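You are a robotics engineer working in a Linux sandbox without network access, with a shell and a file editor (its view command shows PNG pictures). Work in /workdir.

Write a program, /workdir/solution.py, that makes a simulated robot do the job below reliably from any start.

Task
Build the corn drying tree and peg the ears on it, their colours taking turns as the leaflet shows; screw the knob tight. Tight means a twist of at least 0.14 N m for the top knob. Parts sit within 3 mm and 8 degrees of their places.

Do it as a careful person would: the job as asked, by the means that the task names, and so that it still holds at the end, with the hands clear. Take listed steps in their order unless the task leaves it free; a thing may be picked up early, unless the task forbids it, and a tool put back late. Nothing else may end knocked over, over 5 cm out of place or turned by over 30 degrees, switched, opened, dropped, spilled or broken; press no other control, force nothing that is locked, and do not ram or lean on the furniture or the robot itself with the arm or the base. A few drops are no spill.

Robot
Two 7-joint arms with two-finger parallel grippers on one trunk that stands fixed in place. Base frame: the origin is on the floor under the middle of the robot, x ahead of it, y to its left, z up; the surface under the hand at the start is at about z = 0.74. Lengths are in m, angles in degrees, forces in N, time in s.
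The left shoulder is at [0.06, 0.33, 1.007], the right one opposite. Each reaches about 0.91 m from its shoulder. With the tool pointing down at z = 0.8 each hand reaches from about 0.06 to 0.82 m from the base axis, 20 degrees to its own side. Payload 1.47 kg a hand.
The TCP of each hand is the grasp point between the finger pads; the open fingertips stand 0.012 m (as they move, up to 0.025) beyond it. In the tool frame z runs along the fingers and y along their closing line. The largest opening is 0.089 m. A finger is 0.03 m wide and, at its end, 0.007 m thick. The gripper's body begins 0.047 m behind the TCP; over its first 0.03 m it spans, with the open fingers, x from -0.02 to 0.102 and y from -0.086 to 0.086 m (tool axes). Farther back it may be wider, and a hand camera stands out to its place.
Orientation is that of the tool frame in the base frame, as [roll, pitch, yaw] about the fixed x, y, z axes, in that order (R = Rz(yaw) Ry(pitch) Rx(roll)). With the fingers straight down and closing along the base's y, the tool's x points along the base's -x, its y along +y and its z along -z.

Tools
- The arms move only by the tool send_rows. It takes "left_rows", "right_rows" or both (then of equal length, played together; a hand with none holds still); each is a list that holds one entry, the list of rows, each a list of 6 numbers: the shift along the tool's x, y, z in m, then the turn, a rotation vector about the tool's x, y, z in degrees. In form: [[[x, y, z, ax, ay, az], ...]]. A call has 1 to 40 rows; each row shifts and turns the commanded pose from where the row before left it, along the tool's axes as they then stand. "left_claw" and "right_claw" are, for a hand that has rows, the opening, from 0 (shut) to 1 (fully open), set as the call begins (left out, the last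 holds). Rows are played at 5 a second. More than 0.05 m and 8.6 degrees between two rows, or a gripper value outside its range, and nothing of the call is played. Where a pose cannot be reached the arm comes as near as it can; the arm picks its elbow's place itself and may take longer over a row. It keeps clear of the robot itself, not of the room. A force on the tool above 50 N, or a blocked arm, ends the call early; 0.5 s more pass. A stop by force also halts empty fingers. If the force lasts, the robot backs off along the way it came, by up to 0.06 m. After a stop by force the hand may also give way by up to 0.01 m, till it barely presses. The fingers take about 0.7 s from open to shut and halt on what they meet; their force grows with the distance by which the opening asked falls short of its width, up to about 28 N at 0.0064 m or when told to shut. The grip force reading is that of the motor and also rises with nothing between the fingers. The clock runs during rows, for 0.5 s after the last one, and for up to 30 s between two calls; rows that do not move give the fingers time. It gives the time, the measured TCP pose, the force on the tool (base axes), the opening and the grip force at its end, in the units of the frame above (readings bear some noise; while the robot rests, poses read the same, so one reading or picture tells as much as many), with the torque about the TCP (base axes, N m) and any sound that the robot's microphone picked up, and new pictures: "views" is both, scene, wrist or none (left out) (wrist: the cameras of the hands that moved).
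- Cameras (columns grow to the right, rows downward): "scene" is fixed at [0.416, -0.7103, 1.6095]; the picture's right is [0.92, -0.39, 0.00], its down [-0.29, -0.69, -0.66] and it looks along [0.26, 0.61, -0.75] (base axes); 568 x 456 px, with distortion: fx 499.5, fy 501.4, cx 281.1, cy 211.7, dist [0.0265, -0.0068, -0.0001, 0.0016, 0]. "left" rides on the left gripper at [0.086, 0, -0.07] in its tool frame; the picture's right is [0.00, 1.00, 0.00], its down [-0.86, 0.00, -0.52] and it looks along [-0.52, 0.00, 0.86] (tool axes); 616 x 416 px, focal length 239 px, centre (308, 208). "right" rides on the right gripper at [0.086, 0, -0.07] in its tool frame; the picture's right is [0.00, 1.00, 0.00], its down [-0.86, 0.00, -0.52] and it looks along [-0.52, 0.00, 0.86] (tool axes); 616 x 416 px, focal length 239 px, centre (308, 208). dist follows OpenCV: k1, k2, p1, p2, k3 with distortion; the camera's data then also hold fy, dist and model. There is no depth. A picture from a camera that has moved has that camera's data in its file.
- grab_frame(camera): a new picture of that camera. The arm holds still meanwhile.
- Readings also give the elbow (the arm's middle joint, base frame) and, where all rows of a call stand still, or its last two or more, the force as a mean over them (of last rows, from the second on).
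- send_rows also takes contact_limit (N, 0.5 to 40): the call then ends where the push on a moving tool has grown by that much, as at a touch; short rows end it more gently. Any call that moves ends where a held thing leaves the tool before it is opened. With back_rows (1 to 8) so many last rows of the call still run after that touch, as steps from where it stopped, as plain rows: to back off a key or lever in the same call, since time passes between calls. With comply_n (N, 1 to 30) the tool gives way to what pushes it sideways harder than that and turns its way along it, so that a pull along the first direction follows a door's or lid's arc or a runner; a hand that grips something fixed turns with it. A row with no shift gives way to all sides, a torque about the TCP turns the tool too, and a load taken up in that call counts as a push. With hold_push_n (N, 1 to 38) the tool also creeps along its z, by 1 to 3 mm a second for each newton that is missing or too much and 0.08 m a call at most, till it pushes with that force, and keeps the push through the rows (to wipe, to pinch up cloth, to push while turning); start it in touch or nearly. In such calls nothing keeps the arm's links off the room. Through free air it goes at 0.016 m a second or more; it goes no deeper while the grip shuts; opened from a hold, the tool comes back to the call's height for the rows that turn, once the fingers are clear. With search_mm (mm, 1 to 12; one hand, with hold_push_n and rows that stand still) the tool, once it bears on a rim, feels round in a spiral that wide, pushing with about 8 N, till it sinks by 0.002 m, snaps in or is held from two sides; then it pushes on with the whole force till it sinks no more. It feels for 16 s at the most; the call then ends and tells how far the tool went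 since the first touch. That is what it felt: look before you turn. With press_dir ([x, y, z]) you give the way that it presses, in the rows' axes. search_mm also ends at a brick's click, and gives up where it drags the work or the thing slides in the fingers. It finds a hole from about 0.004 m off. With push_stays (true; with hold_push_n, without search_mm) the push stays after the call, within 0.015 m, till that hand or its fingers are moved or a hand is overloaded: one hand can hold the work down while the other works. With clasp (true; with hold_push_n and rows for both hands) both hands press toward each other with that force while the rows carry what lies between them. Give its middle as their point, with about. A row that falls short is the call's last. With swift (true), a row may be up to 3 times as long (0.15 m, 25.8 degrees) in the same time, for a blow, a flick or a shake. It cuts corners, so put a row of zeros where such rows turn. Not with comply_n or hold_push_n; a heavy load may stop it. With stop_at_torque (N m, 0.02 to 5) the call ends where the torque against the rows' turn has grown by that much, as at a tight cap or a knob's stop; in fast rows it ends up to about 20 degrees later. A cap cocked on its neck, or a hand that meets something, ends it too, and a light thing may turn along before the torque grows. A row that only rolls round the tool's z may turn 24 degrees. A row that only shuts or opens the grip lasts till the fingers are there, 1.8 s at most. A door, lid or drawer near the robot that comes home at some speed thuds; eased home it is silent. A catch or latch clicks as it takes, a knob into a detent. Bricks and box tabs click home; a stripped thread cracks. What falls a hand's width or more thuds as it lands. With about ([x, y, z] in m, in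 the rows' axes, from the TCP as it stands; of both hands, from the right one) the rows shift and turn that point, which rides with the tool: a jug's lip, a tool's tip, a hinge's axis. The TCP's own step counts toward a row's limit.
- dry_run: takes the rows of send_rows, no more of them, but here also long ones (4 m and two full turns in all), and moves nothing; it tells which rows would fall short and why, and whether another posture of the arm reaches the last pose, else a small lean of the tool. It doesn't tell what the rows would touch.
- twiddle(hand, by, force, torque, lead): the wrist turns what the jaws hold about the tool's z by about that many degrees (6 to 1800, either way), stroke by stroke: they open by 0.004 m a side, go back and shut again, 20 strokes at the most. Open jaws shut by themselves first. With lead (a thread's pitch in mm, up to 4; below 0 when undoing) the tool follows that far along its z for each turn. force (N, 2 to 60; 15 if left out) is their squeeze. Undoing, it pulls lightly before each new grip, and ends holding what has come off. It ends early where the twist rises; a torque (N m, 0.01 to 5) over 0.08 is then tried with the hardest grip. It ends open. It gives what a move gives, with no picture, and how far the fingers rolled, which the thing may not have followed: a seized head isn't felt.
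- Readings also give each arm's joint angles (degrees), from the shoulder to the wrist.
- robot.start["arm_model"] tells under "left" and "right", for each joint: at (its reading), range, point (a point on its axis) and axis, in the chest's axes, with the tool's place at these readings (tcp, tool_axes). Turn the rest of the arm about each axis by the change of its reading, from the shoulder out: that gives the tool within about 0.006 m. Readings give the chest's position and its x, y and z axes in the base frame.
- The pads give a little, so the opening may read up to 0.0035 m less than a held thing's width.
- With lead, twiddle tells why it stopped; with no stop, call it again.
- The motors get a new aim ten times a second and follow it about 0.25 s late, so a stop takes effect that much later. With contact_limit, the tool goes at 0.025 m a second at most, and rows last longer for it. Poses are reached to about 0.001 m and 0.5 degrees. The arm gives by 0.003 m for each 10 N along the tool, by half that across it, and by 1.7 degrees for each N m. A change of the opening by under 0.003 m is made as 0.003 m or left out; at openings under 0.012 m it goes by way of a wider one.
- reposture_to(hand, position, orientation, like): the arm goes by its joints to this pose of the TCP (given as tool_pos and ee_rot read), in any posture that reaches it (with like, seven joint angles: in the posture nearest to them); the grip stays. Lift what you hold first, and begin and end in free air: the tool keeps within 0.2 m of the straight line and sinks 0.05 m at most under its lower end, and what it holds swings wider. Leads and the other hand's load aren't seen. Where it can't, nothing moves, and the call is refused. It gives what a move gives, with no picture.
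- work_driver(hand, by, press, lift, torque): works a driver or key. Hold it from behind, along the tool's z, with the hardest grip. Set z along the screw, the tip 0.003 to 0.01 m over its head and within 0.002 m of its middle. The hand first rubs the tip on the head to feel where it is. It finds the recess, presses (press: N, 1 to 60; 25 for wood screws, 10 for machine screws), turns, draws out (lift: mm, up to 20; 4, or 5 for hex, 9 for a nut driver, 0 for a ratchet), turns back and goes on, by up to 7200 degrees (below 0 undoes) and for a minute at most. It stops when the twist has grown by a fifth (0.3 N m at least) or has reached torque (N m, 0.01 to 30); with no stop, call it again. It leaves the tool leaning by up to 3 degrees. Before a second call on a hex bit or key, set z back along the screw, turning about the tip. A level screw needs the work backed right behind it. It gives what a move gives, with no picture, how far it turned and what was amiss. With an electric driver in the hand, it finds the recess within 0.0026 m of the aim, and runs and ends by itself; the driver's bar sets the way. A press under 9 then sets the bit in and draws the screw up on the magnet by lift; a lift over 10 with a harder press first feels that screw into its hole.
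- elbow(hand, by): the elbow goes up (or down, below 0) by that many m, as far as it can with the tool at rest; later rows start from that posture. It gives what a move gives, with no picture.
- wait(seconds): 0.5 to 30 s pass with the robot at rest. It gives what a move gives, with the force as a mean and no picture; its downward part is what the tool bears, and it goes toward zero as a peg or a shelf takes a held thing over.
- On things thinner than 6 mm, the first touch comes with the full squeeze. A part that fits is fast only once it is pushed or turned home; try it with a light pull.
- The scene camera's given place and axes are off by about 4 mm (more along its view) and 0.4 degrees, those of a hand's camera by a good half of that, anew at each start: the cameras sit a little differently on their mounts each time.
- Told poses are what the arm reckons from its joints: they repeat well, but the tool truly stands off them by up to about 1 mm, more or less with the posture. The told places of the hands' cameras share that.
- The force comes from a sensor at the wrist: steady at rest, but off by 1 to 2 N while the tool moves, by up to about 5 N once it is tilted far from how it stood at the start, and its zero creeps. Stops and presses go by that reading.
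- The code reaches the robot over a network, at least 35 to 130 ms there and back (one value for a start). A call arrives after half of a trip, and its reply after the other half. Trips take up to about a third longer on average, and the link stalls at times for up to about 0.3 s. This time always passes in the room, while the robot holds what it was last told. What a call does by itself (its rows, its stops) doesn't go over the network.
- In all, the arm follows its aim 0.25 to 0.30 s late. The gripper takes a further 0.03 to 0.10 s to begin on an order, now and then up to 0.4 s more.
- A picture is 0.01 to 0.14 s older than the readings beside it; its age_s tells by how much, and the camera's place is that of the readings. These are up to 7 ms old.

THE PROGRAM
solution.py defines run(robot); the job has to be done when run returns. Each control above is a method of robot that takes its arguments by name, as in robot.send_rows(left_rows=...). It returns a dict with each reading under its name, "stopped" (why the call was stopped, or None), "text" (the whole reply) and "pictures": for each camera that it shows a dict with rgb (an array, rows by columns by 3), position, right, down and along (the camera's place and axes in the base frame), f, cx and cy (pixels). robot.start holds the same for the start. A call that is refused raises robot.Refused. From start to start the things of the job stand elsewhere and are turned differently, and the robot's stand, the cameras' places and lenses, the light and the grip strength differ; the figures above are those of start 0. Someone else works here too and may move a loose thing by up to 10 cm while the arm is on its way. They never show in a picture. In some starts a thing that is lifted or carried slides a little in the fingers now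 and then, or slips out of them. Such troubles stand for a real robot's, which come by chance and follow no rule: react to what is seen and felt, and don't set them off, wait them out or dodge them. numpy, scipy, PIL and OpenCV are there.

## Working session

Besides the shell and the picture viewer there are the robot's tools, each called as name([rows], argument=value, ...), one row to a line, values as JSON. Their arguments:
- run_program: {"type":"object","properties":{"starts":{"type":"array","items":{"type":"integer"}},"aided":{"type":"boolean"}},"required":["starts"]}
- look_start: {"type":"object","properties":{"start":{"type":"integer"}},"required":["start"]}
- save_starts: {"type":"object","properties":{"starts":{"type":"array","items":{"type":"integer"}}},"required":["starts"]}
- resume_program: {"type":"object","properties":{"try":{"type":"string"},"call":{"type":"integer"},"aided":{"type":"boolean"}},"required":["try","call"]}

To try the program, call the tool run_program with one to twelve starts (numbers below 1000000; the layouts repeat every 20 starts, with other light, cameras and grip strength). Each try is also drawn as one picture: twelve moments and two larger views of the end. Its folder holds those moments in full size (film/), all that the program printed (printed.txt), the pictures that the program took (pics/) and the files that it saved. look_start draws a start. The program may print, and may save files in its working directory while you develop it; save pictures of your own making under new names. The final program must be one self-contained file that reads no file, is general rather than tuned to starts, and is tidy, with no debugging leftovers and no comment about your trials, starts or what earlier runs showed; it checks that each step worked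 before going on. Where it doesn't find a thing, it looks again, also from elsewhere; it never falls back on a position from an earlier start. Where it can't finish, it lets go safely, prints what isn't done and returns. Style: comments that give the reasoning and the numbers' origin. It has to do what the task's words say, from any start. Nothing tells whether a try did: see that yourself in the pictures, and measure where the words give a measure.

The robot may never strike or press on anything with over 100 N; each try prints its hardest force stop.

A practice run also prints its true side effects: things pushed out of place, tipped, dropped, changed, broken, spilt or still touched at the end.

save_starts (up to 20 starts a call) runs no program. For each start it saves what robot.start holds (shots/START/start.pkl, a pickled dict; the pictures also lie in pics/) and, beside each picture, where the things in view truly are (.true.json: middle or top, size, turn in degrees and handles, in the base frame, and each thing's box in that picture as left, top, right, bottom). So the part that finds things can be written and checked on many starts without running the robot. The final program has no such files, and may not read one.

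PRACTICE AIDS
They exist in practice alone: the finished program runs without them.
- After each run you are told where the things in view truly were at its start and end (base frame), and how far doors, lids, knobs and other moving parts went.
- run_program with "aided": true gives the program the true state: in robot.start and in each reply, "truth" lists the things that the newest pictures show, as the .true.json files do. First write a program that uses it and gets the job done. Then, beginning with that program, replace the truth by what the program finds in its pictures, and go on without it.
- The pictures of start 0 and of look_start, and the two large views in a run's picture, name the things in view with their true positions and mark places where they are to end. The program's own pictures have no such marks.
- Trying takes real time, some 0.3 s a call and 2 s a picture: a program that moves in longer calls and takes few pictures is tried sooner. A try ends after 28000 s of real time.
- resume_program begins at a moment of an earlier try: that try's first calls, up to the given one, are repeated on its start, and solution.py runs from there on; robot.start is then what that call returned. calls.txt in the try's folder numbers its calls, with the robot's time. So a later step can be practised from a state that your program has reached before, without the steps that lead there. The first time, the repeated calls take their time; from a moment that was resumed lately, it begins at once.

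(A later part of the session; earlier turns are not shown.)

View /workdir/v/scene0.png

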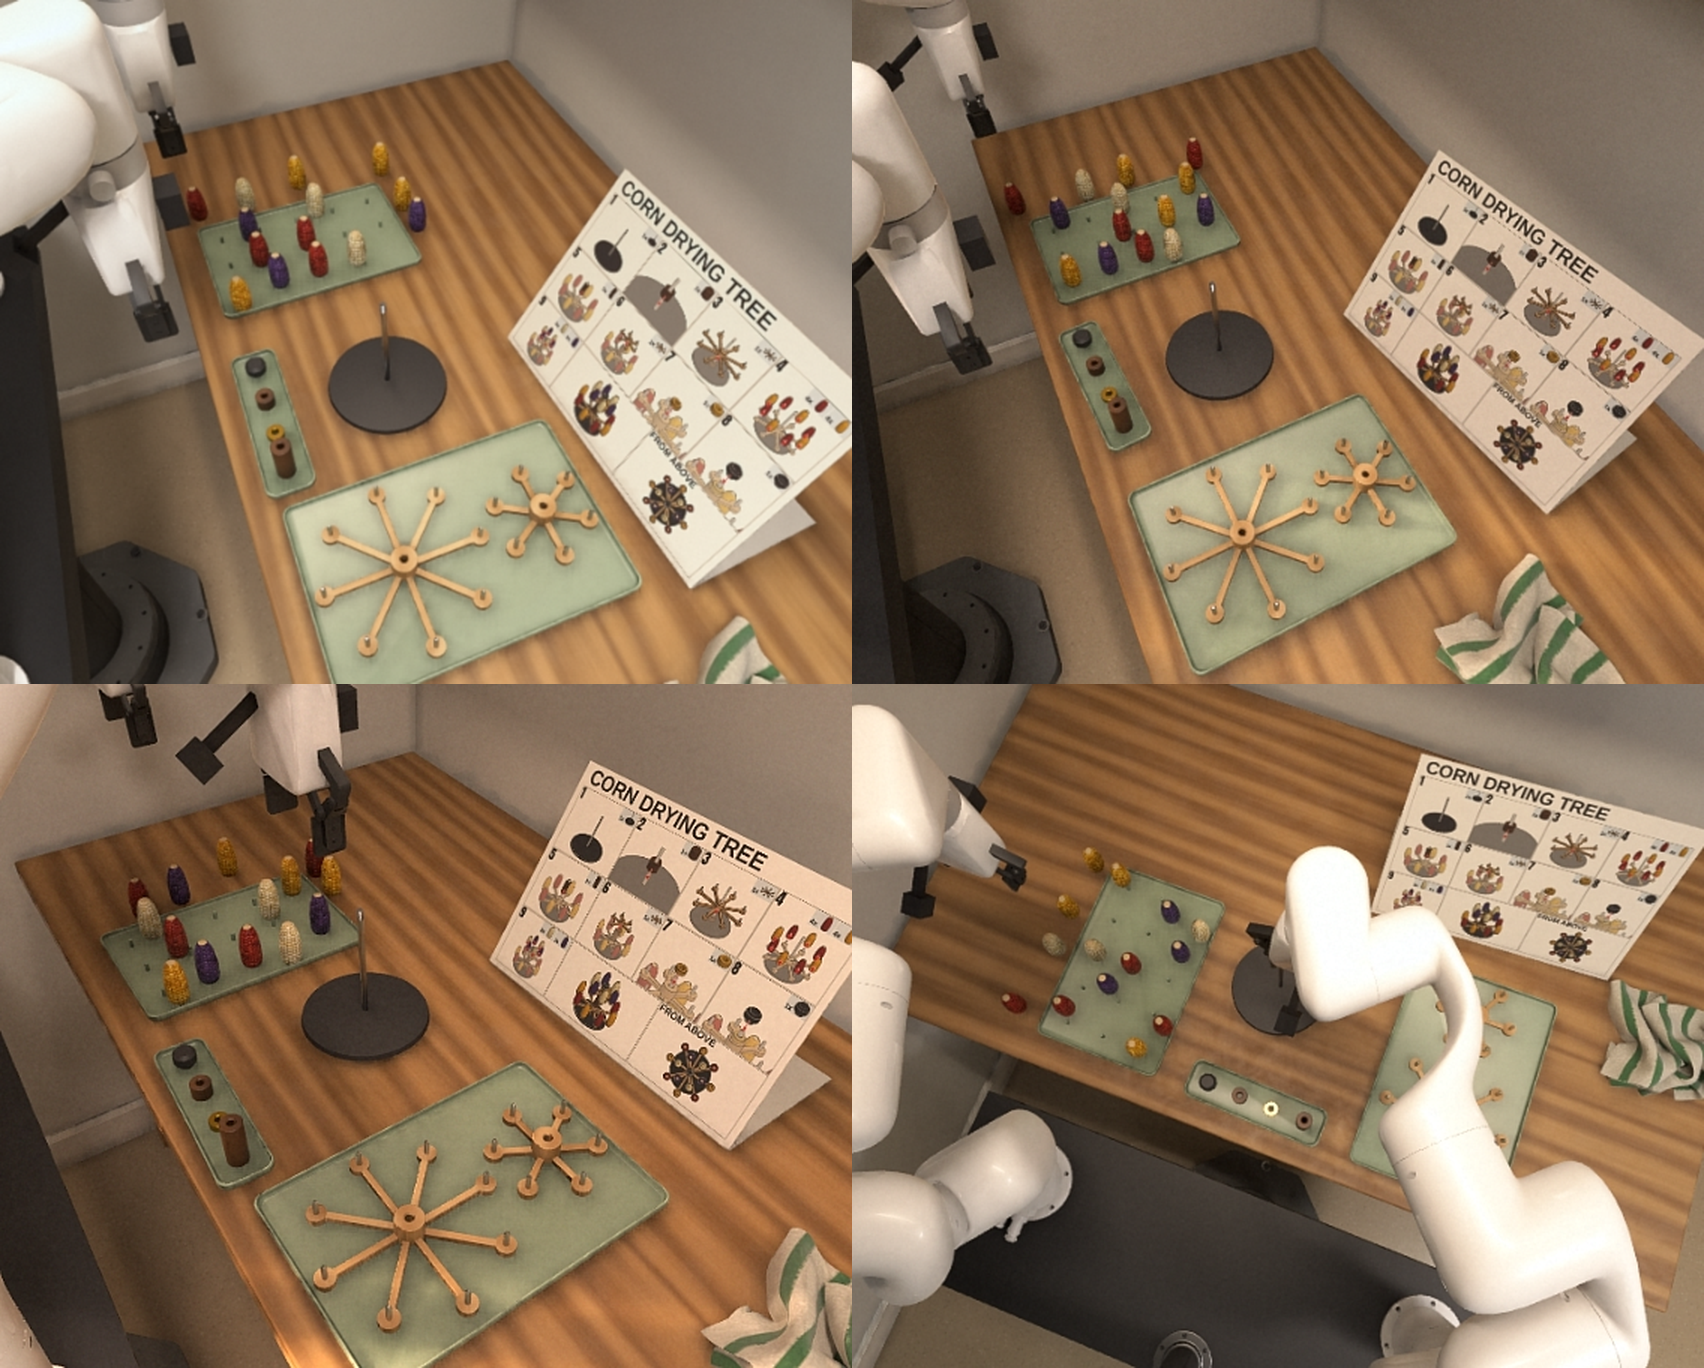

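View /workdir/v/leaf.png

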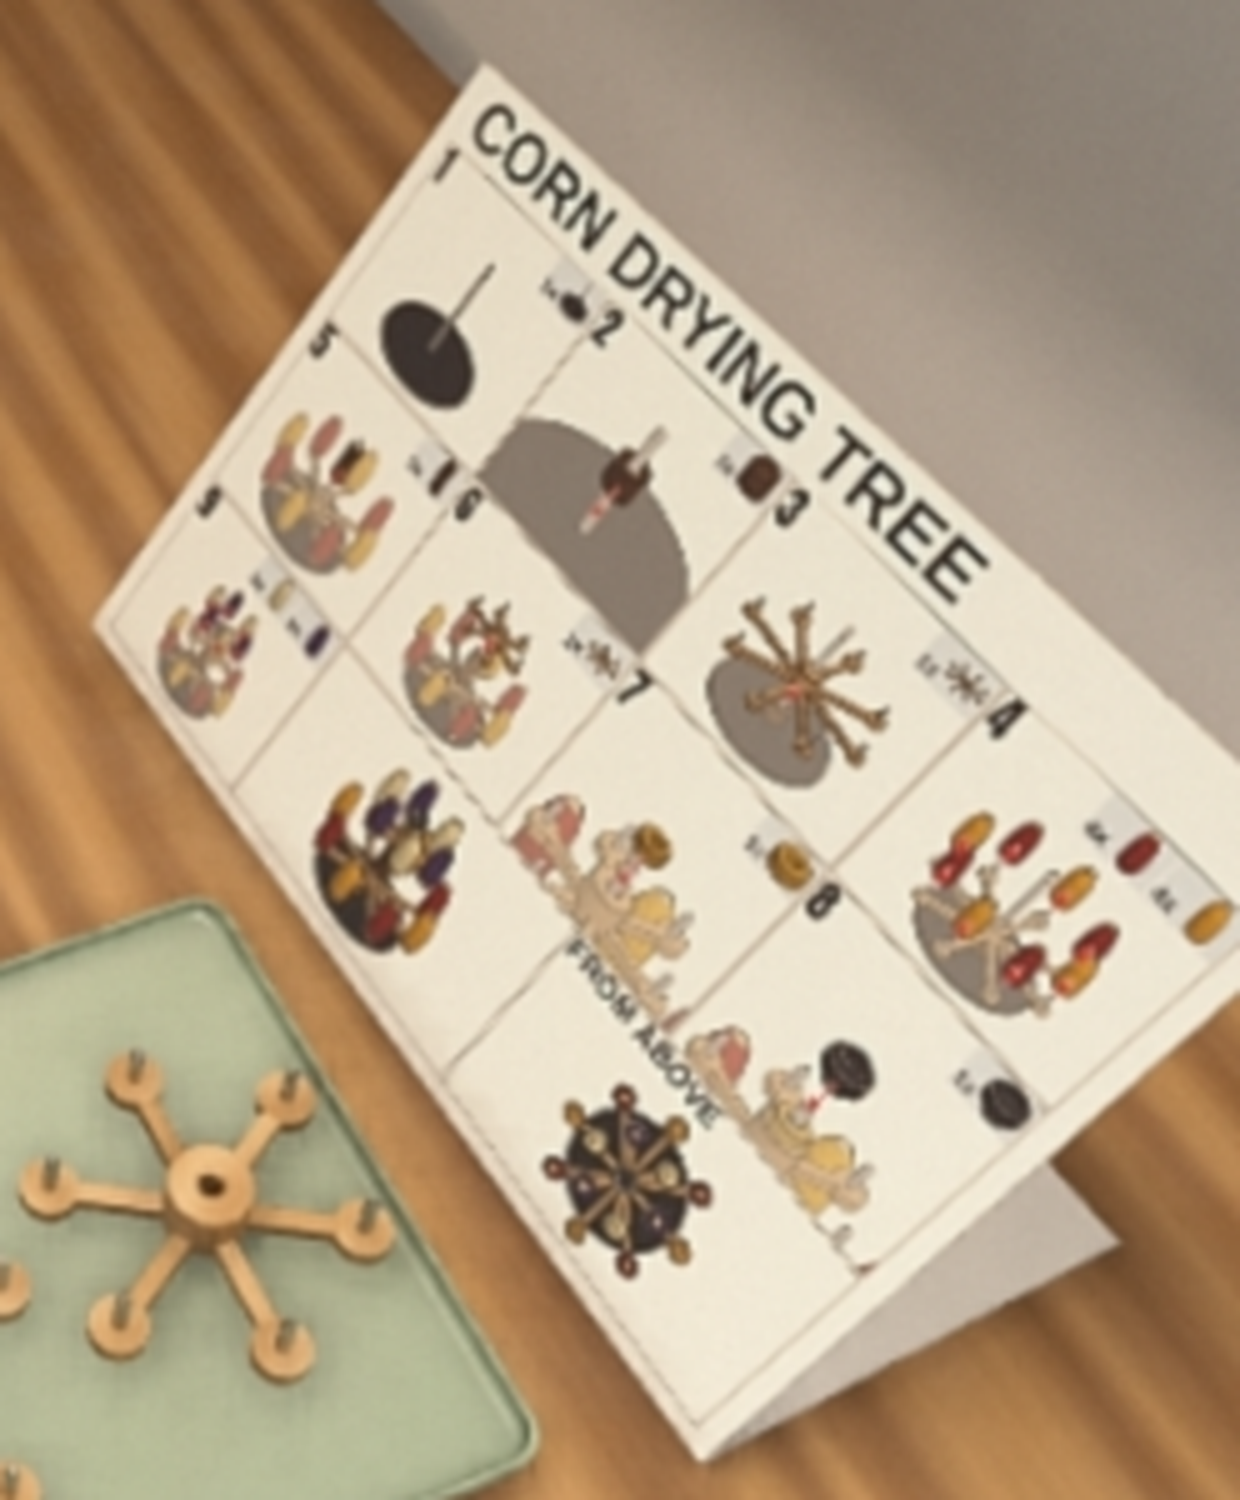

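View /workdir/v/scene4.png

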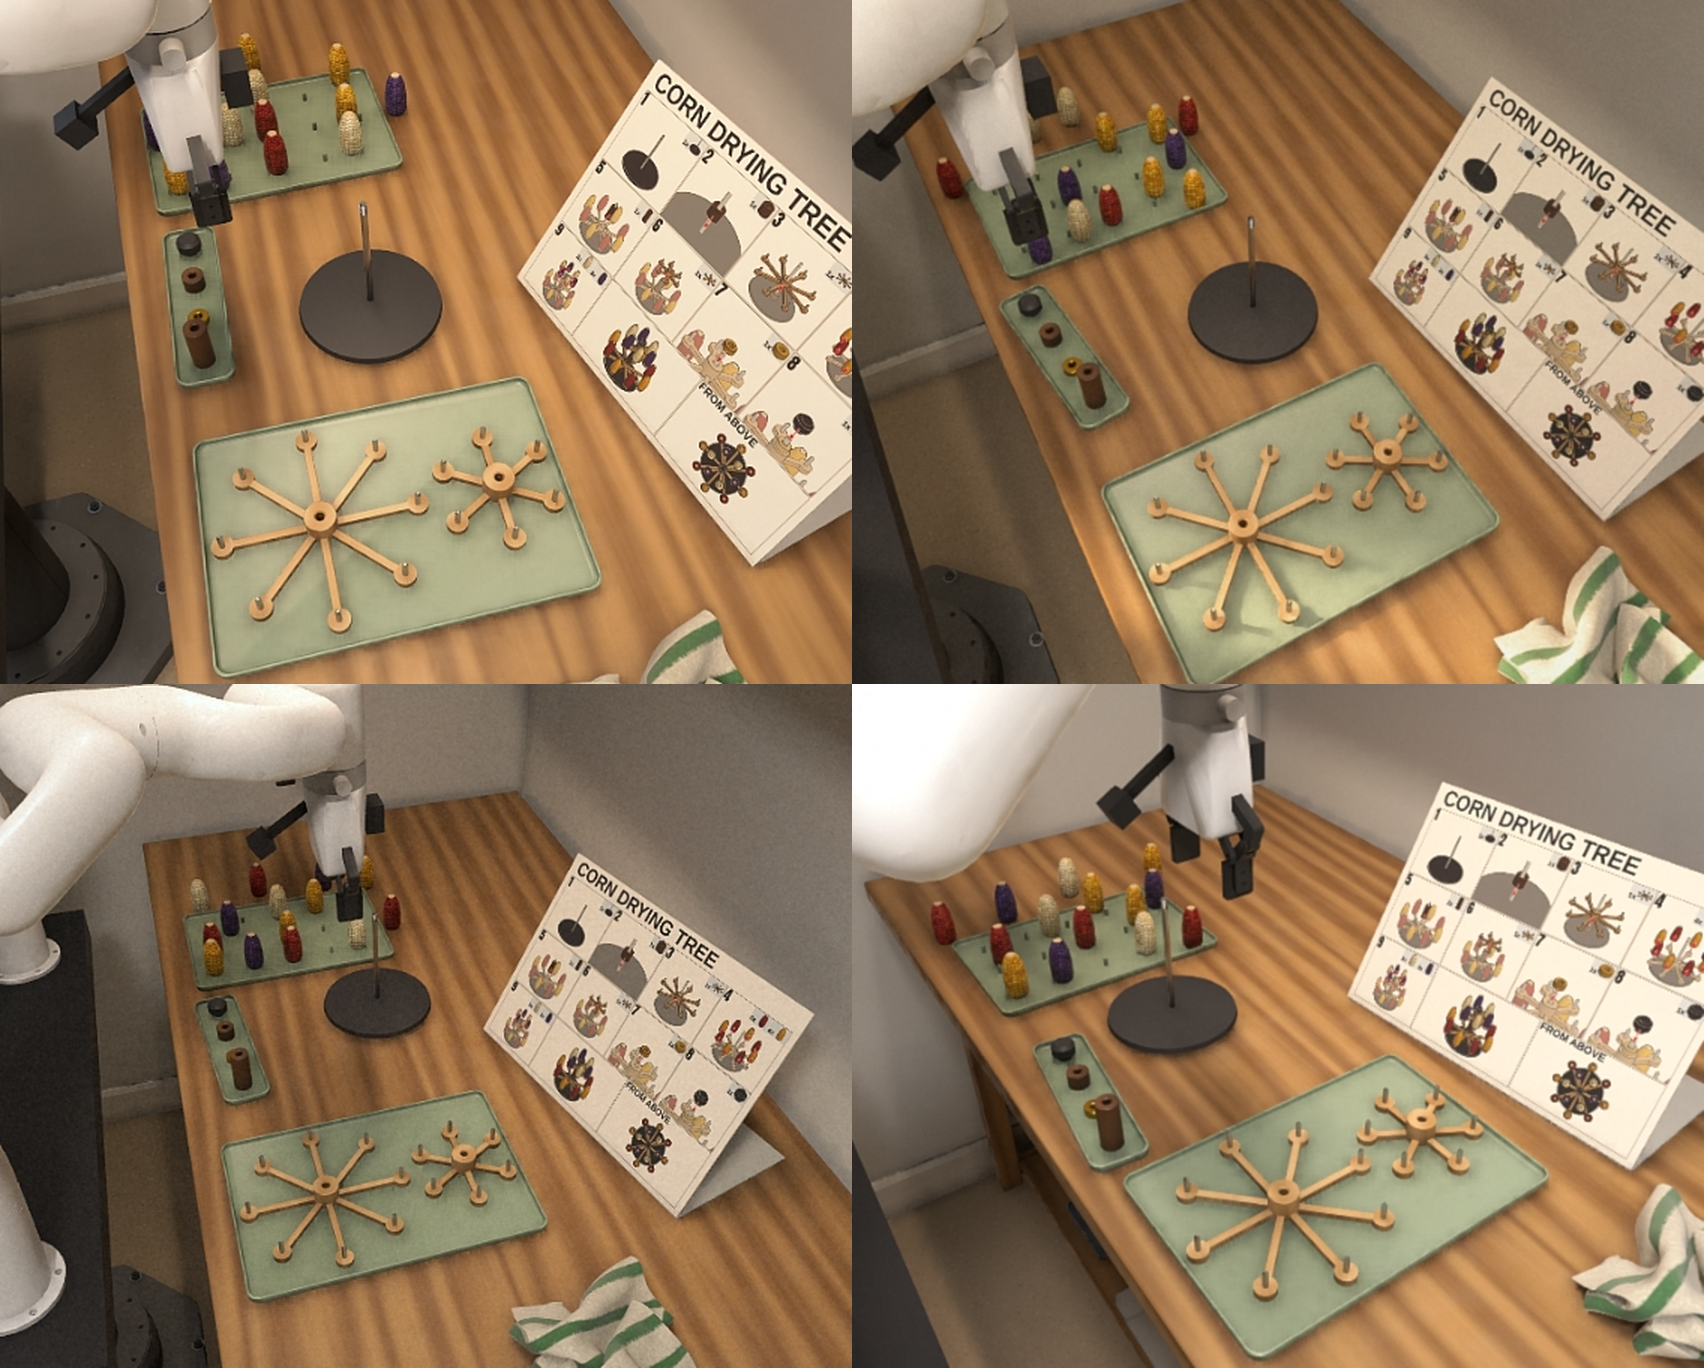

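View /workdir/v/scene8.png

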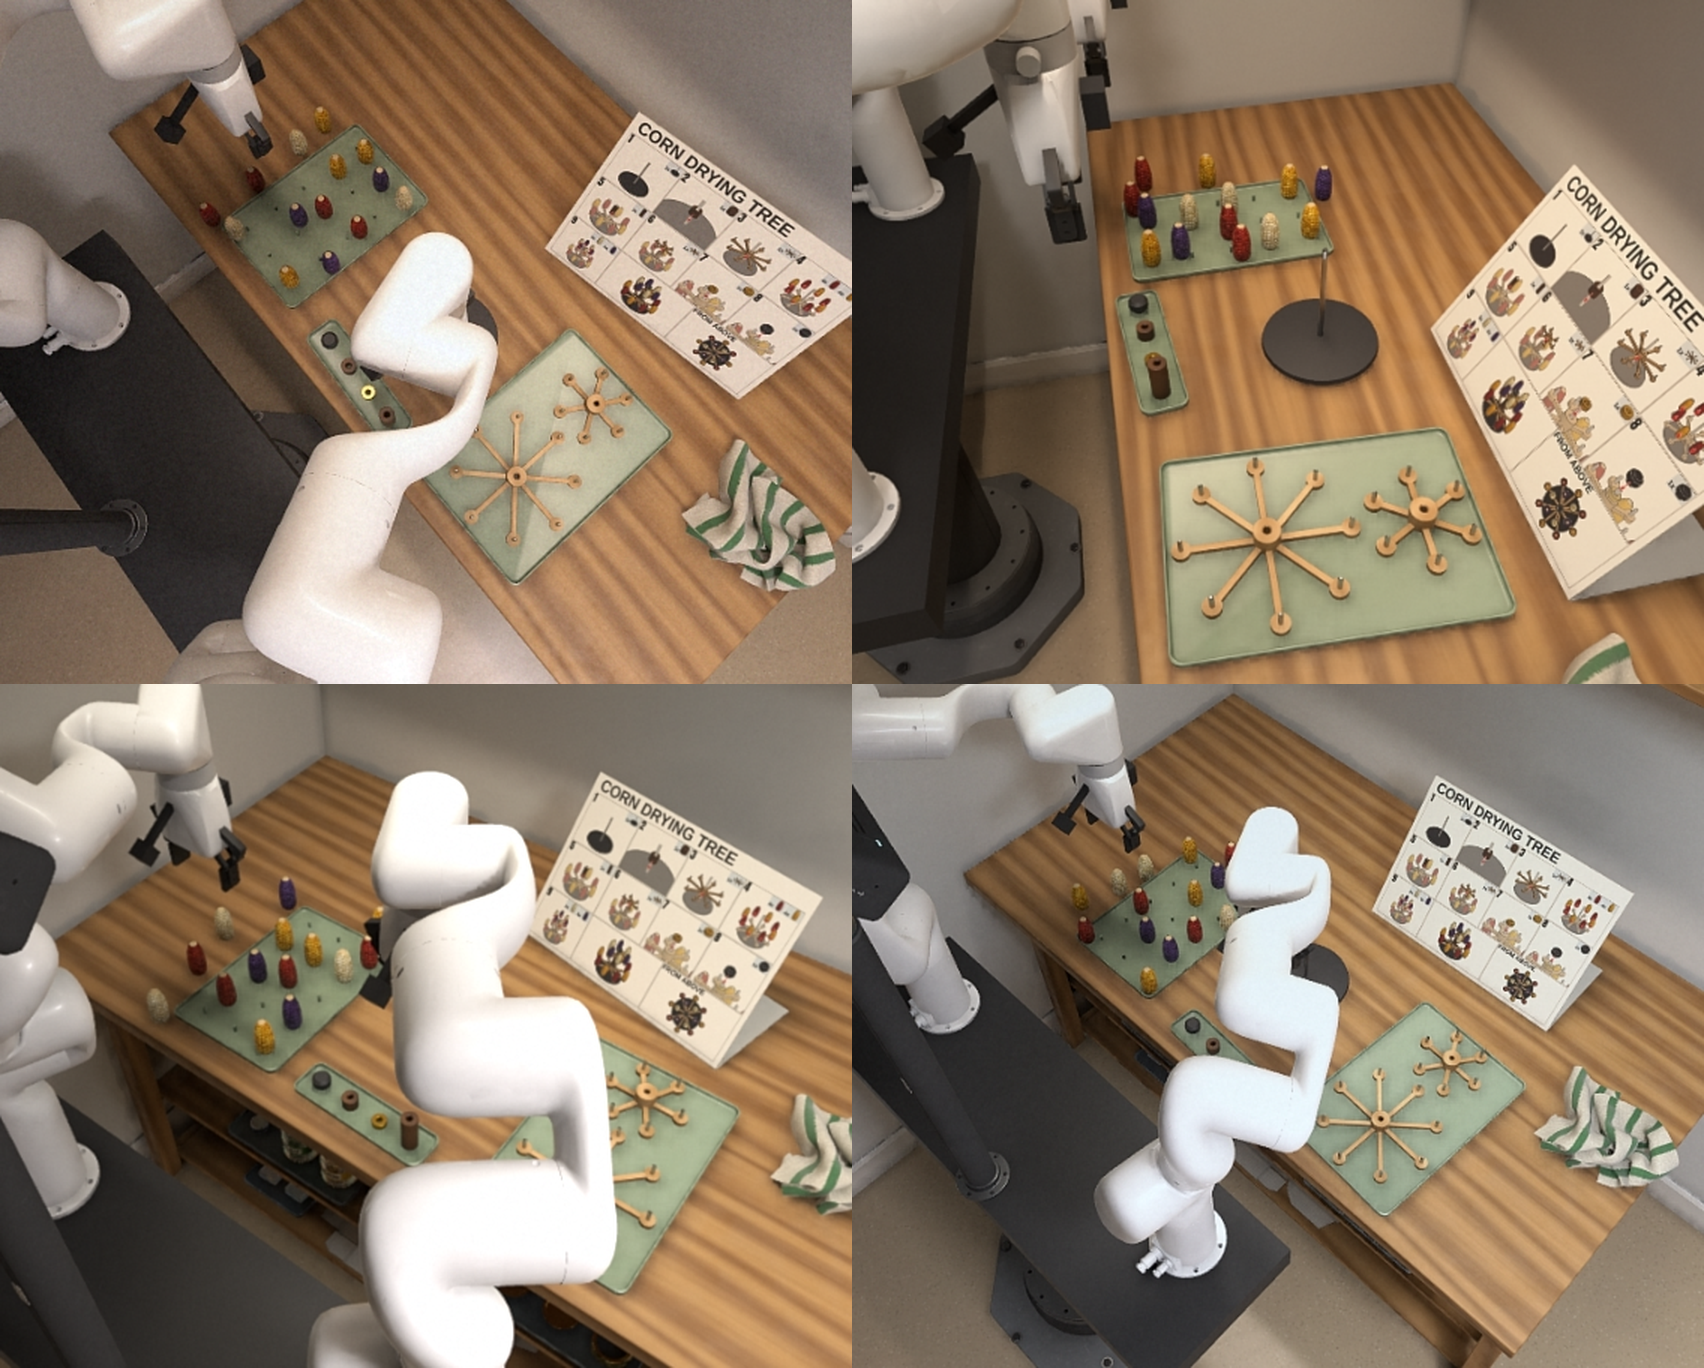

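View /workdir/v/scene12.png

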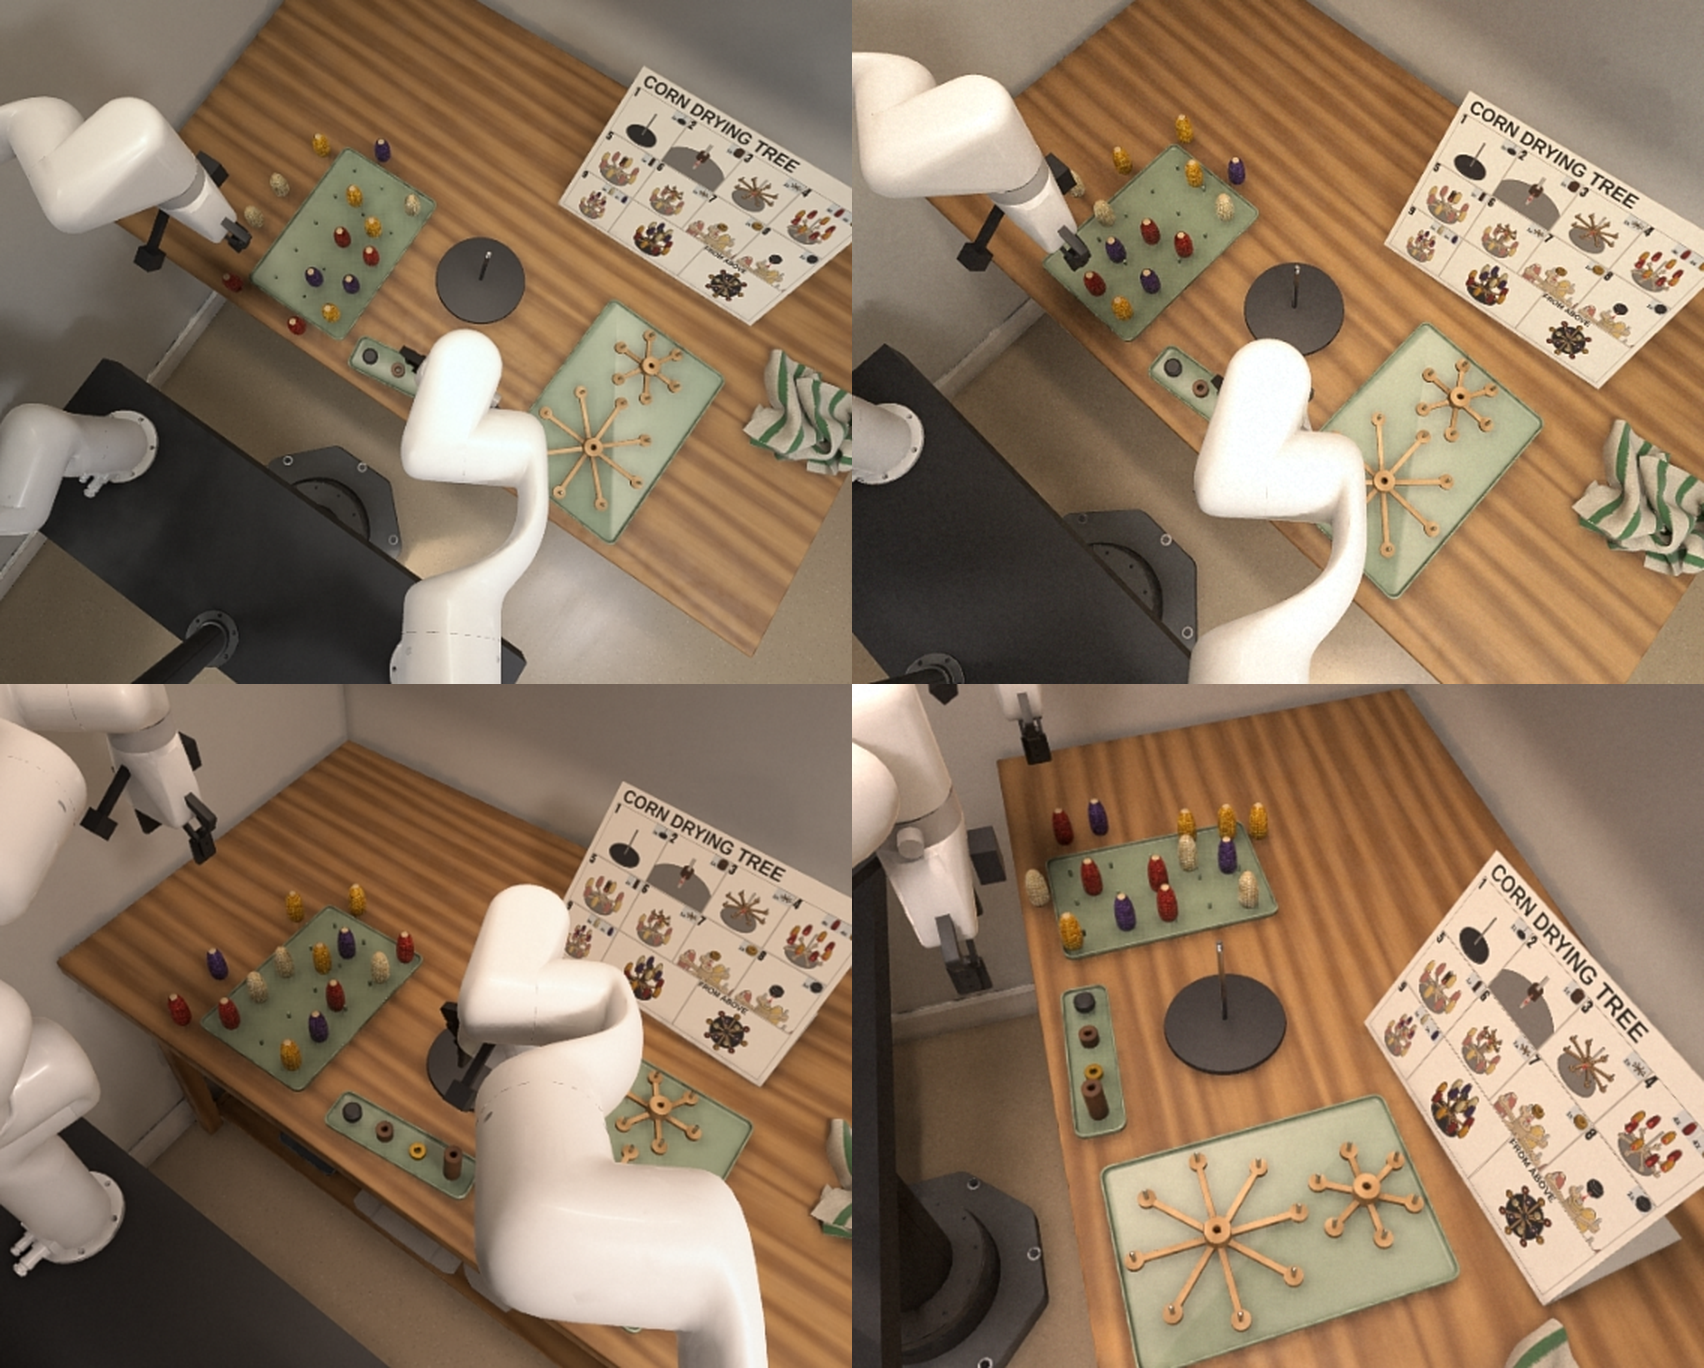

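View /workdir/v/scene16.png

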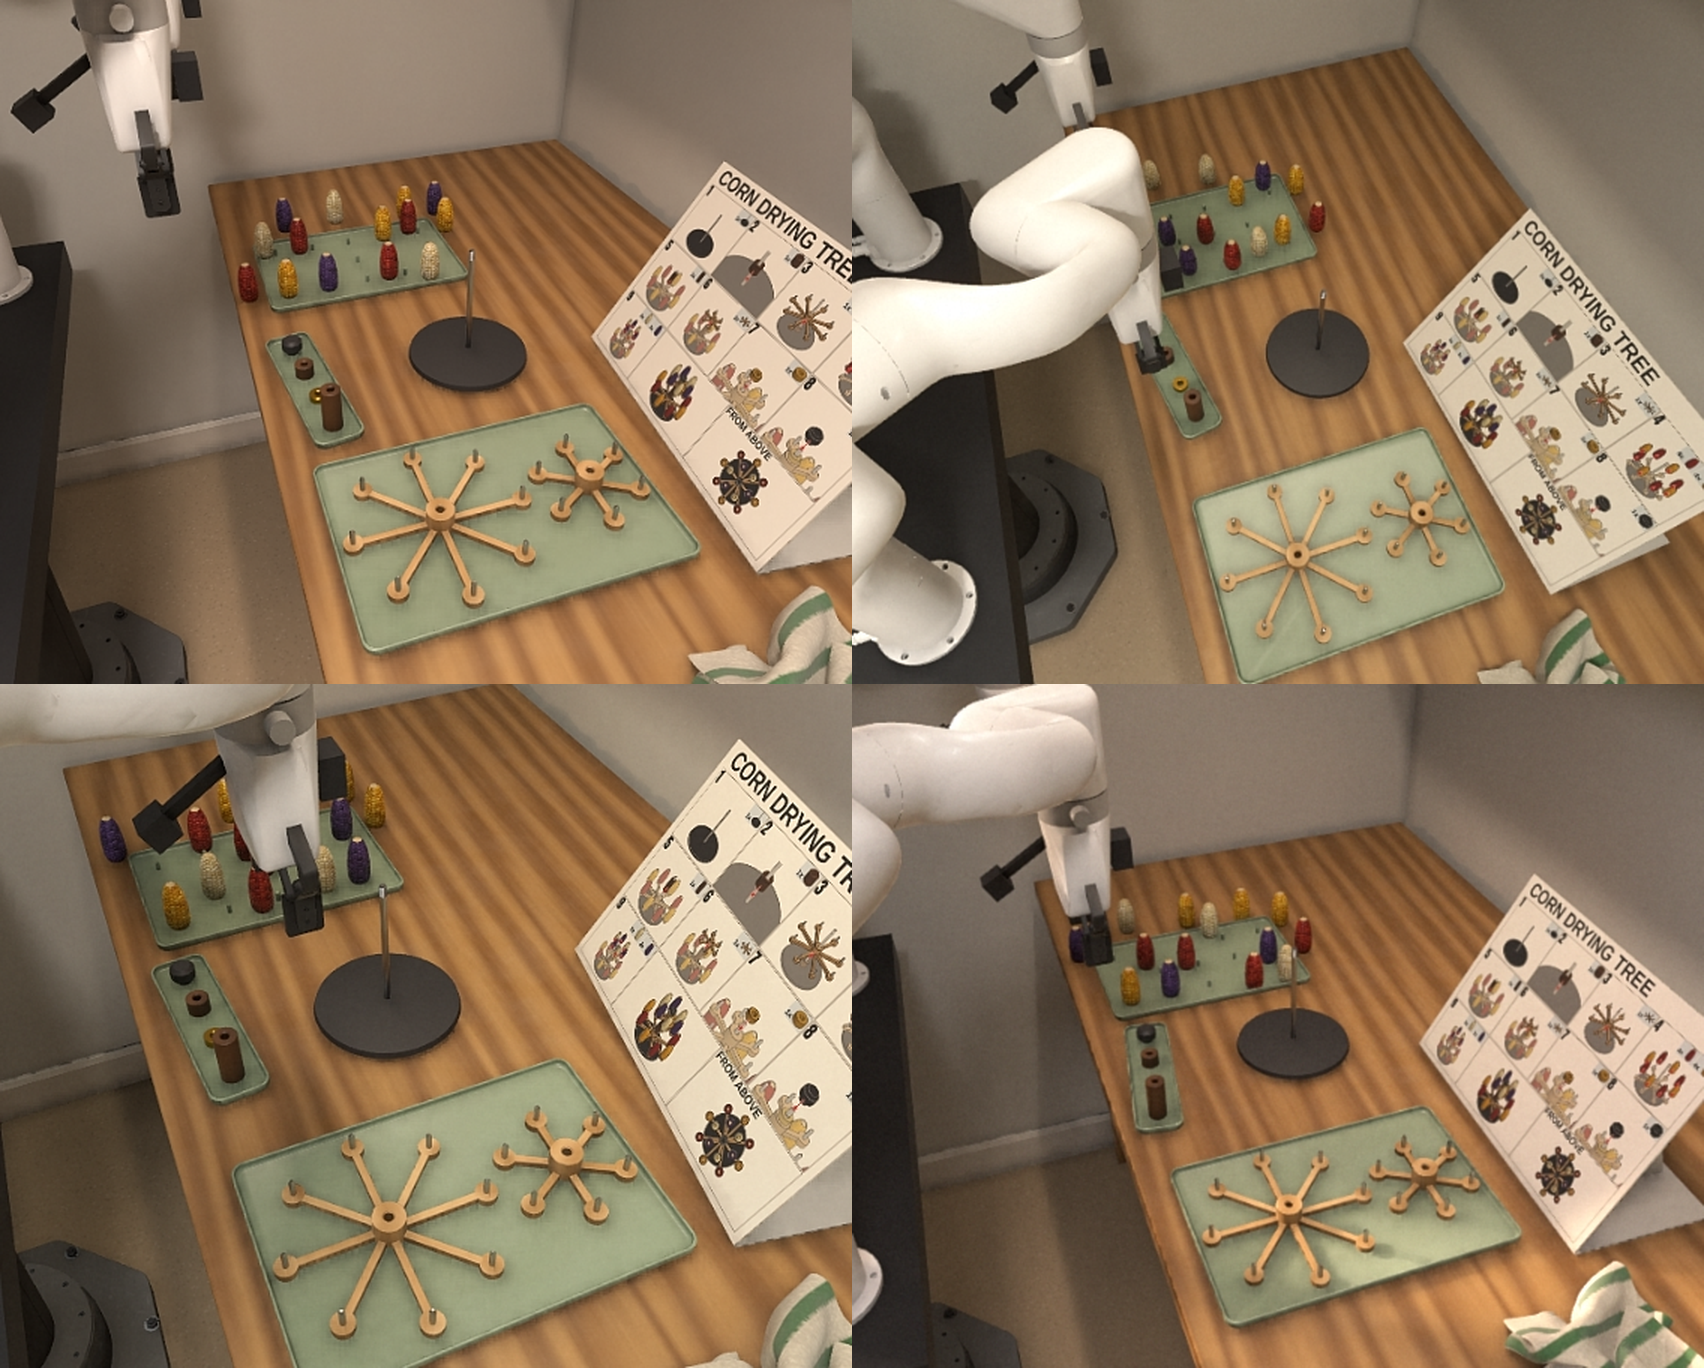

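```bash
cd /workdir && cat > summ.py <<'E'
import json,pickle,numpy as np
for s in range(20):
    T={}
    for c in ['scene','left','right']:
        for t in json.load(open(f'shots/{s}/pics/000_{c}.true.json'))['things']:
            T[(t['name'],tuple(t['centre']))]=t
    d=pickle.load(open(f'shots/{s}/start.pkl','rb'))
    print('==',s,d['chest position'],d['chest axes'][0],d['left_tool_pos'],d['right_tool_pos'],d['left_ee_rot'],d['right_ee_rot'],d['scene']['position'],d['left']['f'],d['right']['f'],d['left']['rgb'].shape, 'dist' in d['left'])
    print('   ',[(k[0].split()[0]+' '+k[0].split()[-1],*k[1],t['yaw']) for k,t in sorted(T.items()) if 'ear' not in k[0]])
    e=[t for k,t in T.items() if 'ear' in k[0]]
    P=np.array([t['centre'] for t in e]);D=np.linalg.norm(P[:,None,:2]-P[None,:,:2],axis=2)+np.eye(len(P))
    print('    ears',len(e),P.min(0),P.max(0),'mind %.3f'%D.min(),set(tuple(t['size']) for t in e),set(t['tilt'] for t in e))
E
python3 summ.py
```

```text
Traceback (most recent call last):
  File "/workdir/summ.py", line 8, in <module>
    print('==',s,d['chest position'],d['chest axes'][0],d['left_tool_pos'],d['right_tool_pos'],d['left_ee_rot'],d['right_ee_rot'],d['scene']['position'],d['left']['f'],d['right']['f'],d['left']['rgb'].shape, 'dist' in d['left'])
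                                                                                                                                  ~^^^^^^^^^
KeyError: 'scene'
```

```bash
cd /workdir && sed -i "s/d\['scene'\]\['position'\]/d['pictures']['scene']['position']/; s/d\['left'\]/d['pictures']['left']/g; s/d\['right'\]/d['pictures']['right']/g; s/d\['chest position'\],d\['chest axes'\]\[0\],/d['chest position'][2],/; s/,d\['left_ee_rot'\],d\['right_ee_rot'\]//" summ.py && python3 summ.py | cut -c1-260
```

```text
== 0 1.0071 [0.4294, 0.173, 1.0542] [0.3659, -0.1396, 1.0763] [ 0.416  -0.7103  1.6095] 239.2 239.2 (416, 616, 3) False
    [('drying foot', 0.616, -0.098, 0.827, -176.0), ('large wheel', 0.538, -0.357, 0.758, -91.0), ('long spacer', 0.445, -0.177, 0.774, -91.0), ('short spacer', 0.448, -0.064, 0.754, -91.0), ('small wheel', 0.72, -0.36, 0.758, -91.0)]
    ears 11 [0.444 0.127 0.772] [0.784 0.386 0.776] mind 0.060 {(0.031, 0.031, 0.064)} {0}
== 1 1.007 [0.4691, 0.4068, 1.0019] [0.3853, -0.0695, 1.0715] [ 0.4886 -0.6051  1.6367] 239.2 239.2 (416, 616, 3) False
    [('drying foot', 0.68, 0.007, 0.827, 148.0), ('large wheel', 0.593, -0.278, 0.758, -90.0), ('long spacer', 0.505, -0.05, 0.774, -86.0), ('short spacer', 0.498, 0.063, 0.754, -86.0), ('small wheel', 0.775, -0.277, 0.758, -90.0)]
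    ears 11 [0.471 0.254 0.772] [0.816 0.476 0.776] mind 0.068 {(0.031, 0.031, 0.064)} {0}
== 2 1.007 [0.4392, 0.3038, 1.0543] [0.4818, -0.0954, 1.0864] [ 0.1782 -0.7541  1.4674] 239.2 239.2 (416, 616, 3) False
    [('drying foot', 0.571, -0.033, 0.827, -98.0), ('large wheel', 0.439, -0.341, 0.758, -89.0), ('long spacer', 0.333, -0.157, 0.774, -92.0), ('short spacer', 0.338, -0.045, 0.754, -92.0), ('small wheel', 0.621, -0.339, 0.758, -89.0)]
    ears 11 [0.379 0.136 0.772] [0.685 0.4   0.776] mind 0.062 {(0.031, 0.031, 0.064)} {0}
== 3 1.0068 [0.4359, 0.4574, 1.0775] [0.4627, 0.011, 1.0638] [ 0.2116 -0.0392  1.9249] 239.2 239.2 (416, 616, 3) False
    [('drying foot', 0.502, 0.068, 0.827, -70.0), ('large wheel', 0.388, -0.26, 0.758, -90.0), ('long spacer', 0.301, -0.047, 0.774, -91.0), ('short spacer', 0.304, 0.065, 0.754, -91.0), ('small wheel', 0.57, -0.26, 0.758, -90.0)]
    ears 11 [0.312 0.227 0.772] [0.596 0.477 0.776] mind 0.052 {(0.031, 0.031, 0.064)} {0}
== 4 1.007 [0.3659, 0.2837, 1.0845] [0.4557, -0.0804, 1.0114] [ 0.4727 -0.7424  1.6004] 239.2 239.2 (416, 616, 3) False
    [('drying foot', 0.606, -0.058, 0.827, -2.0), ('large wheel', 0.488, -0.319, 0.758, -93.0), ('long spacer', 0.405, -0.081, 0.774, -93.0), ('short spacer', 0.41, 0.032, 0.754, -93.0), ('small wheel', 0.67, -0.328, 0.758, -93.0)]
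    ears 11 [0.4   0.204 0.772] [0.73  0.429 0.776] mind 0.061 {(0.031, 0.031, 0.064)} {0}
== 5 1.0071 [0.2252, 0.5727, 1.0378] [0.3853, -0.0671, 1.0809] [ 0.3108 -0.6956  1.6212] 239.2 239.2 (416, 616, 3) False
    [('drying foot', 0.641, -0.04, 0.827, -86.0), ('large wheel', 0.488, -0.31, 0.758, -90.0), ('long spacer', 0.411, -0.072, 0.774, -83.0), ('short spacer', 0.396, 0.04, 0.754, -83.0), ('small wheel', 0.67, -0.31, 0.758, -90.0)]
    ears 11 [0.364 0.178 0.772] [0.726 0.444 0.776] mind 0.051 {(0.031, 0.031, 0.064)} {0}
== 6 1.007 [0.5303, 0.404, 0.9949] [0.5234, -0.0883, 1.0485] [ 0.3221 -1.1053  1.6948] 239.2 239.2 (416, 616, 3) False
    [('drying foot', 0.599, 0.049, 0.827, -94.0), ('large wheel', 0.438, -0.31, 0.758, -90.0), ('long spacer', 0.369, -0.074, 0.774, -86.0), ('short spacer', 0.36, 0.039, 0.754, -86.0), ('small wheel', 0.62, -0.31, 0.758, -90.0)]
    ears 11 [0.365 0.204 0.772] [0.679 0.426 0.776] mind 0.047 {(0.031, 0.031, 0.064)} {0}
== 7 1.0071 [0.4739, 0.3773, 1.0815] [0.5382, -0.0613, 1.0239] [ 0.1369 -0.739   1.3989] 239.2 239.2 (416, 616, 3) False
    [('drying foot', 0.562, 0.094, 0.827, 175.0), ('large wheel', 0.488, -0.26, 0.758, -90.0), ('long spacer', 0.391, -0.079, 0.774, -96.0), ('short spacer', 0.403, 0.034, 0.754, -96.0), ('small wheel', 0.67, -0.26, 0.758, -90.0)]
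    ears 11 [0.383 0.23  0.772] [0.734 0.49  0.776] mind 0.059 {(0.031, 0.031, 0.064)} {0}
== 8 1.0071 [0.436, 0.2837, 1.0205] [0.4422, -0.1351, 0.9958] [ 0.2709 -0.3046  1.8847] 239.2 239.2 (416, 616, 3) False
    [('drying foot', 0.515, -0.109, 0.827, -108.0), ('large wheel', 0.438, -0.36, 0.758, -90.0), ('long spacer', 0.339, -0.15, 0.774, -93.0), ('short spacer', 0.345, -0.038, 0.754, -93.0), ('small wheel', 0.62, -0.36, 0.758, -90.0)]
    ears 11 [0.328 0.147 0.772] [0.625 0.364 0.776] mind 0.048 {(0.031, 0.031, 0.064)} {0}
== 9 1.0071 [0.429, 0.1743, 1.0287] [0.3841, -0.2589, 1.0937] [ 0.4411 -0.9119  1.5342] 239.2 239.2 (416, 616, 3) False
    [('drying foot', 0.682, -0.176, 0.827, -150.0), ('large wheel', 0.538, -0.471, 0.758, -94.0), ('long spacer', 0.446, -0.222, 0.774, -86.0), ('short spacer', 0.438, -0.109, 0.754, -86.0), ('small wheel', 0.719, -0.484, 0.758, -94.0)]
    ears 11 [0.45  0.036 0.772] [0.784 0.275 0.776] mind 0.045 {(0.031, 0.031, 0.064)} {0}
== 10 1.007 [0.4453, 0.354, 1.039] [0.3838, -0.0784, 1.0922] [-0.2531 -0.5334  1.8968] 239.2 239.2 (416, 616, 3) False
    [('drying foot', 0.593, 0.016, 0.827, 48.0), ('large wheel', 0.49, -0.273, 0.758, -90.0), ('long spacer', 0.404, -0.036, 0.774, -92.0), ('short spacer', 0.408, 0.077, 0.754, -92.0), ('small wheel', 0.672, -0.275, 0.758, -90.0)]
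    ears 11 [0.415 0.24  0.772] [0.735 0.493 0.776] mind 0.054 {(0.031, 0.031, 0.064)} {0}
== 11 1.0068 [0.4168, 0.2011, 1.0383] [0.4338, -0.1605, 1.0159] [-0.2523 -0.8143  2.2565] 239.2 239.2 (416, 616, 3) False
    [('drying foot', 0.572, -0.12, 0.827, 101.0), ('large wheel', 0.432, -0.424, 0.758, -94.0), ('long spacer', 0.334, -0.216, 0.774, -93.0), ('short spacer', 0.341, -0.104, 0.754, -93.0), ('small wheel', 0.613, -0.438, 0.758, -94.0)]
    ears 11 [0.347 0.079 0.772] [0.685 0.334 0.776] mind 0.063 {(0.031, 0.031, 0.064)} {0}
== 12 1.007 [0.4528, 0.2998, 1.0474] [0.4475, -0.1154, 1.0159] [ 0.362  -0.1277  1.9138] 239.2 239.2 (416, 616, 3) False
    [('drying foot', 0.676, -0.04, 0.827, 27.0), ('large wheel', 0.526, -0.37, 0.758, -94.0), ('long spacer', 0.464, -0.119, 0.774, -82.0), ('short spacer', 0.448, -0.008, 0.754, -82.0), ('small wheel', 0.707, -0.383, 0.758, -94.0)]
    ears 11 [0.411 0.154 0.772] [0.784 0.382 0.776] mind 0.057 {(0.031, 0.031, 0.064)} {0}
== 13 1.0071 [0.4415, 0.2359, 1.0225] [0.4371, -0.1526, 1.0047] [ 0.3182 -0.26    1.8646] 239.2 239.2 (416, 616, 3) False
    [('drying foot', 0.663, -0.002, 0.827, -24.0), ('large wheel', 0.539, -0.293, 0.758, -92.0), ('long spacer', 0.467, -0.096, 0.774, -85.0), ('short spacer', 0.456, 0.016, 0.754, -85.0), ('small wheel', 0.721, -0.3, 0.758, -92.0)]
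    ears 11 [0.465 0.204 0.772] [0.784 0.44  0.776] mind 0.064 {(0.031, 0.031, 0.064)} {0}
== 14 1.0072 [0.4518, 0.4238, 1.0933] [0.4552, -0.0823, 0.9895] [ 0.0311 -0.2767  1.7508] 239.2 239.2 (416, 616, 3) False
    [('drying foot', 0.589, 0.016, 0.827, 177.0), ('large wheel', 0.492, -0.237, 0.758, -92.0), ('long spacer', 0.415, -0.049, 0.774, -85.0), ('short spacer', 0.405, 0.063, 0.754, -85.0), ('small wheel', 0.674, -0.242, 0.758, -92.0)]
    ears 11 [0.375 0.241 0.772] [0.734 0.478 0.776] mind 0.051 {(0.031, 0.031, 0.064)} {0}
== 15 1.0072 [0.4646, 0.2832, 1.0088] [0.3654, -0.1405, 1.0776] [ 0.488  -0.7364  1.6783] 239.2 239.2 (416, 616, 3) False
    [('drying foot', 0.625, -0.066, 0.827, -36.0), ('large wheel', 0.538, -0.36, 0.758, -90.0), ('long spacer', 0.434, -0.154, 0.774, -94.0), ('short spacer', 0.441, -0.041, 0.754, -94.0), ('small wheel', 0.72, -0.36, 0.758, -90.0)]
    ears 11 [0.448 0.139 0.772] [0.781 0.383 0.776] mind 0.052 {(0.031, 0.031, 0.064)} {0}
== 16 1.0068 [0.3956, 0.2399, 1.0732] [0.3653, -0.1417, 1.0876] [ 0.3925 -0.8817  1.4012] 239.2 239.2 (416, 616, 3) False
    [('drying foot', 0.73, -0.081, 0.827, -29.0), ('large wheel', 0.588, -0.36, 0.758, -90.0), ('long spacer', 0.513, -0.167, 0.774, -83.0), ('short spacer', 0.499, -0.055, 0.754, -83.0), ('small wheel', 0.77, -0.36, 0.758, -90.0)]
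    ears 11 [0.454 0.154 0.772] [0.834 0.386 0.776] mind 0.051 {(0.031, 0.031, 0.064)} {0}
== 17 1.0069 [0.4204, 0.1933, 1.0147] [0.4235, -0.1864, 1.0208] [ 0.4235 -0.6658  1.7108] 239.2 239.2 (416, 616, 3) False
    [('drying foot', 0.684, -0.128, 0.827, 5.0), ('large wheel', 0.539, -0.428, 0.758, -91.0), ('long spacer', 0.466, -0.172, 0.774, -81.0), ('short spacer', 0.447, -0.061, 0.754, -81.0), ('small wheel', 0.721, -0.43, 0.758, -91.0)]
    ears 11 [0.421 0.091 0.772] [0.782 0.323 0.776] mind 0.063 {(0.031, 0.031, 0.064)} {0}
== 18 1.0071 [0.4211, 0.1912, 1.0385] [0.4814, -0.2302, 1.0092] [ 0.3393 -0.8464  1.4689] 239.2 239.2 (416, 616, 3) False
    [('drying foot', 0.602, -0.139, 0.827, 7.0), ('large wheel', 0.493, -0.418, 0.758, -90.0), ('long spacer', 0.411, -0.173, 0.774, -85.0), ('short spacer', 0.402, -0.06, 0.754, -85.0), ('small wheel', 0.675, -0.418, 0.758, -90.0)]
    ears 11 [0.368 0.095 0.772] [0.73  0.327 0.776] mind 0.047 {(0.031, 0.031, 0.064)} {0}
== 19 1.007 [0.4045, 0.2252, 1.0776] [0.4228, -0.189, 1.0554] [ 0.287  -1.1681  1.6312] 239.2 239.2 (416, 616, 3) False
    [('drying foot', 0.718, -0.088, 0.827, -58.0), ('large wheel', 0.588, -0.41, 0.758, -90.0), ('long spacer', 0.486, -0.171, 0.774, -99.0), ('short spacer', 0.504, -0.059, 0.754, -99.0), ('small wheel', 0.77, -0.41, 0.758, -90.0)]
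    ears 11 [0.461 0.078 0.772] [0.832 0.312 0.776] mind 0.060 {(0.031, 0.031, 0.064)} {0}
```

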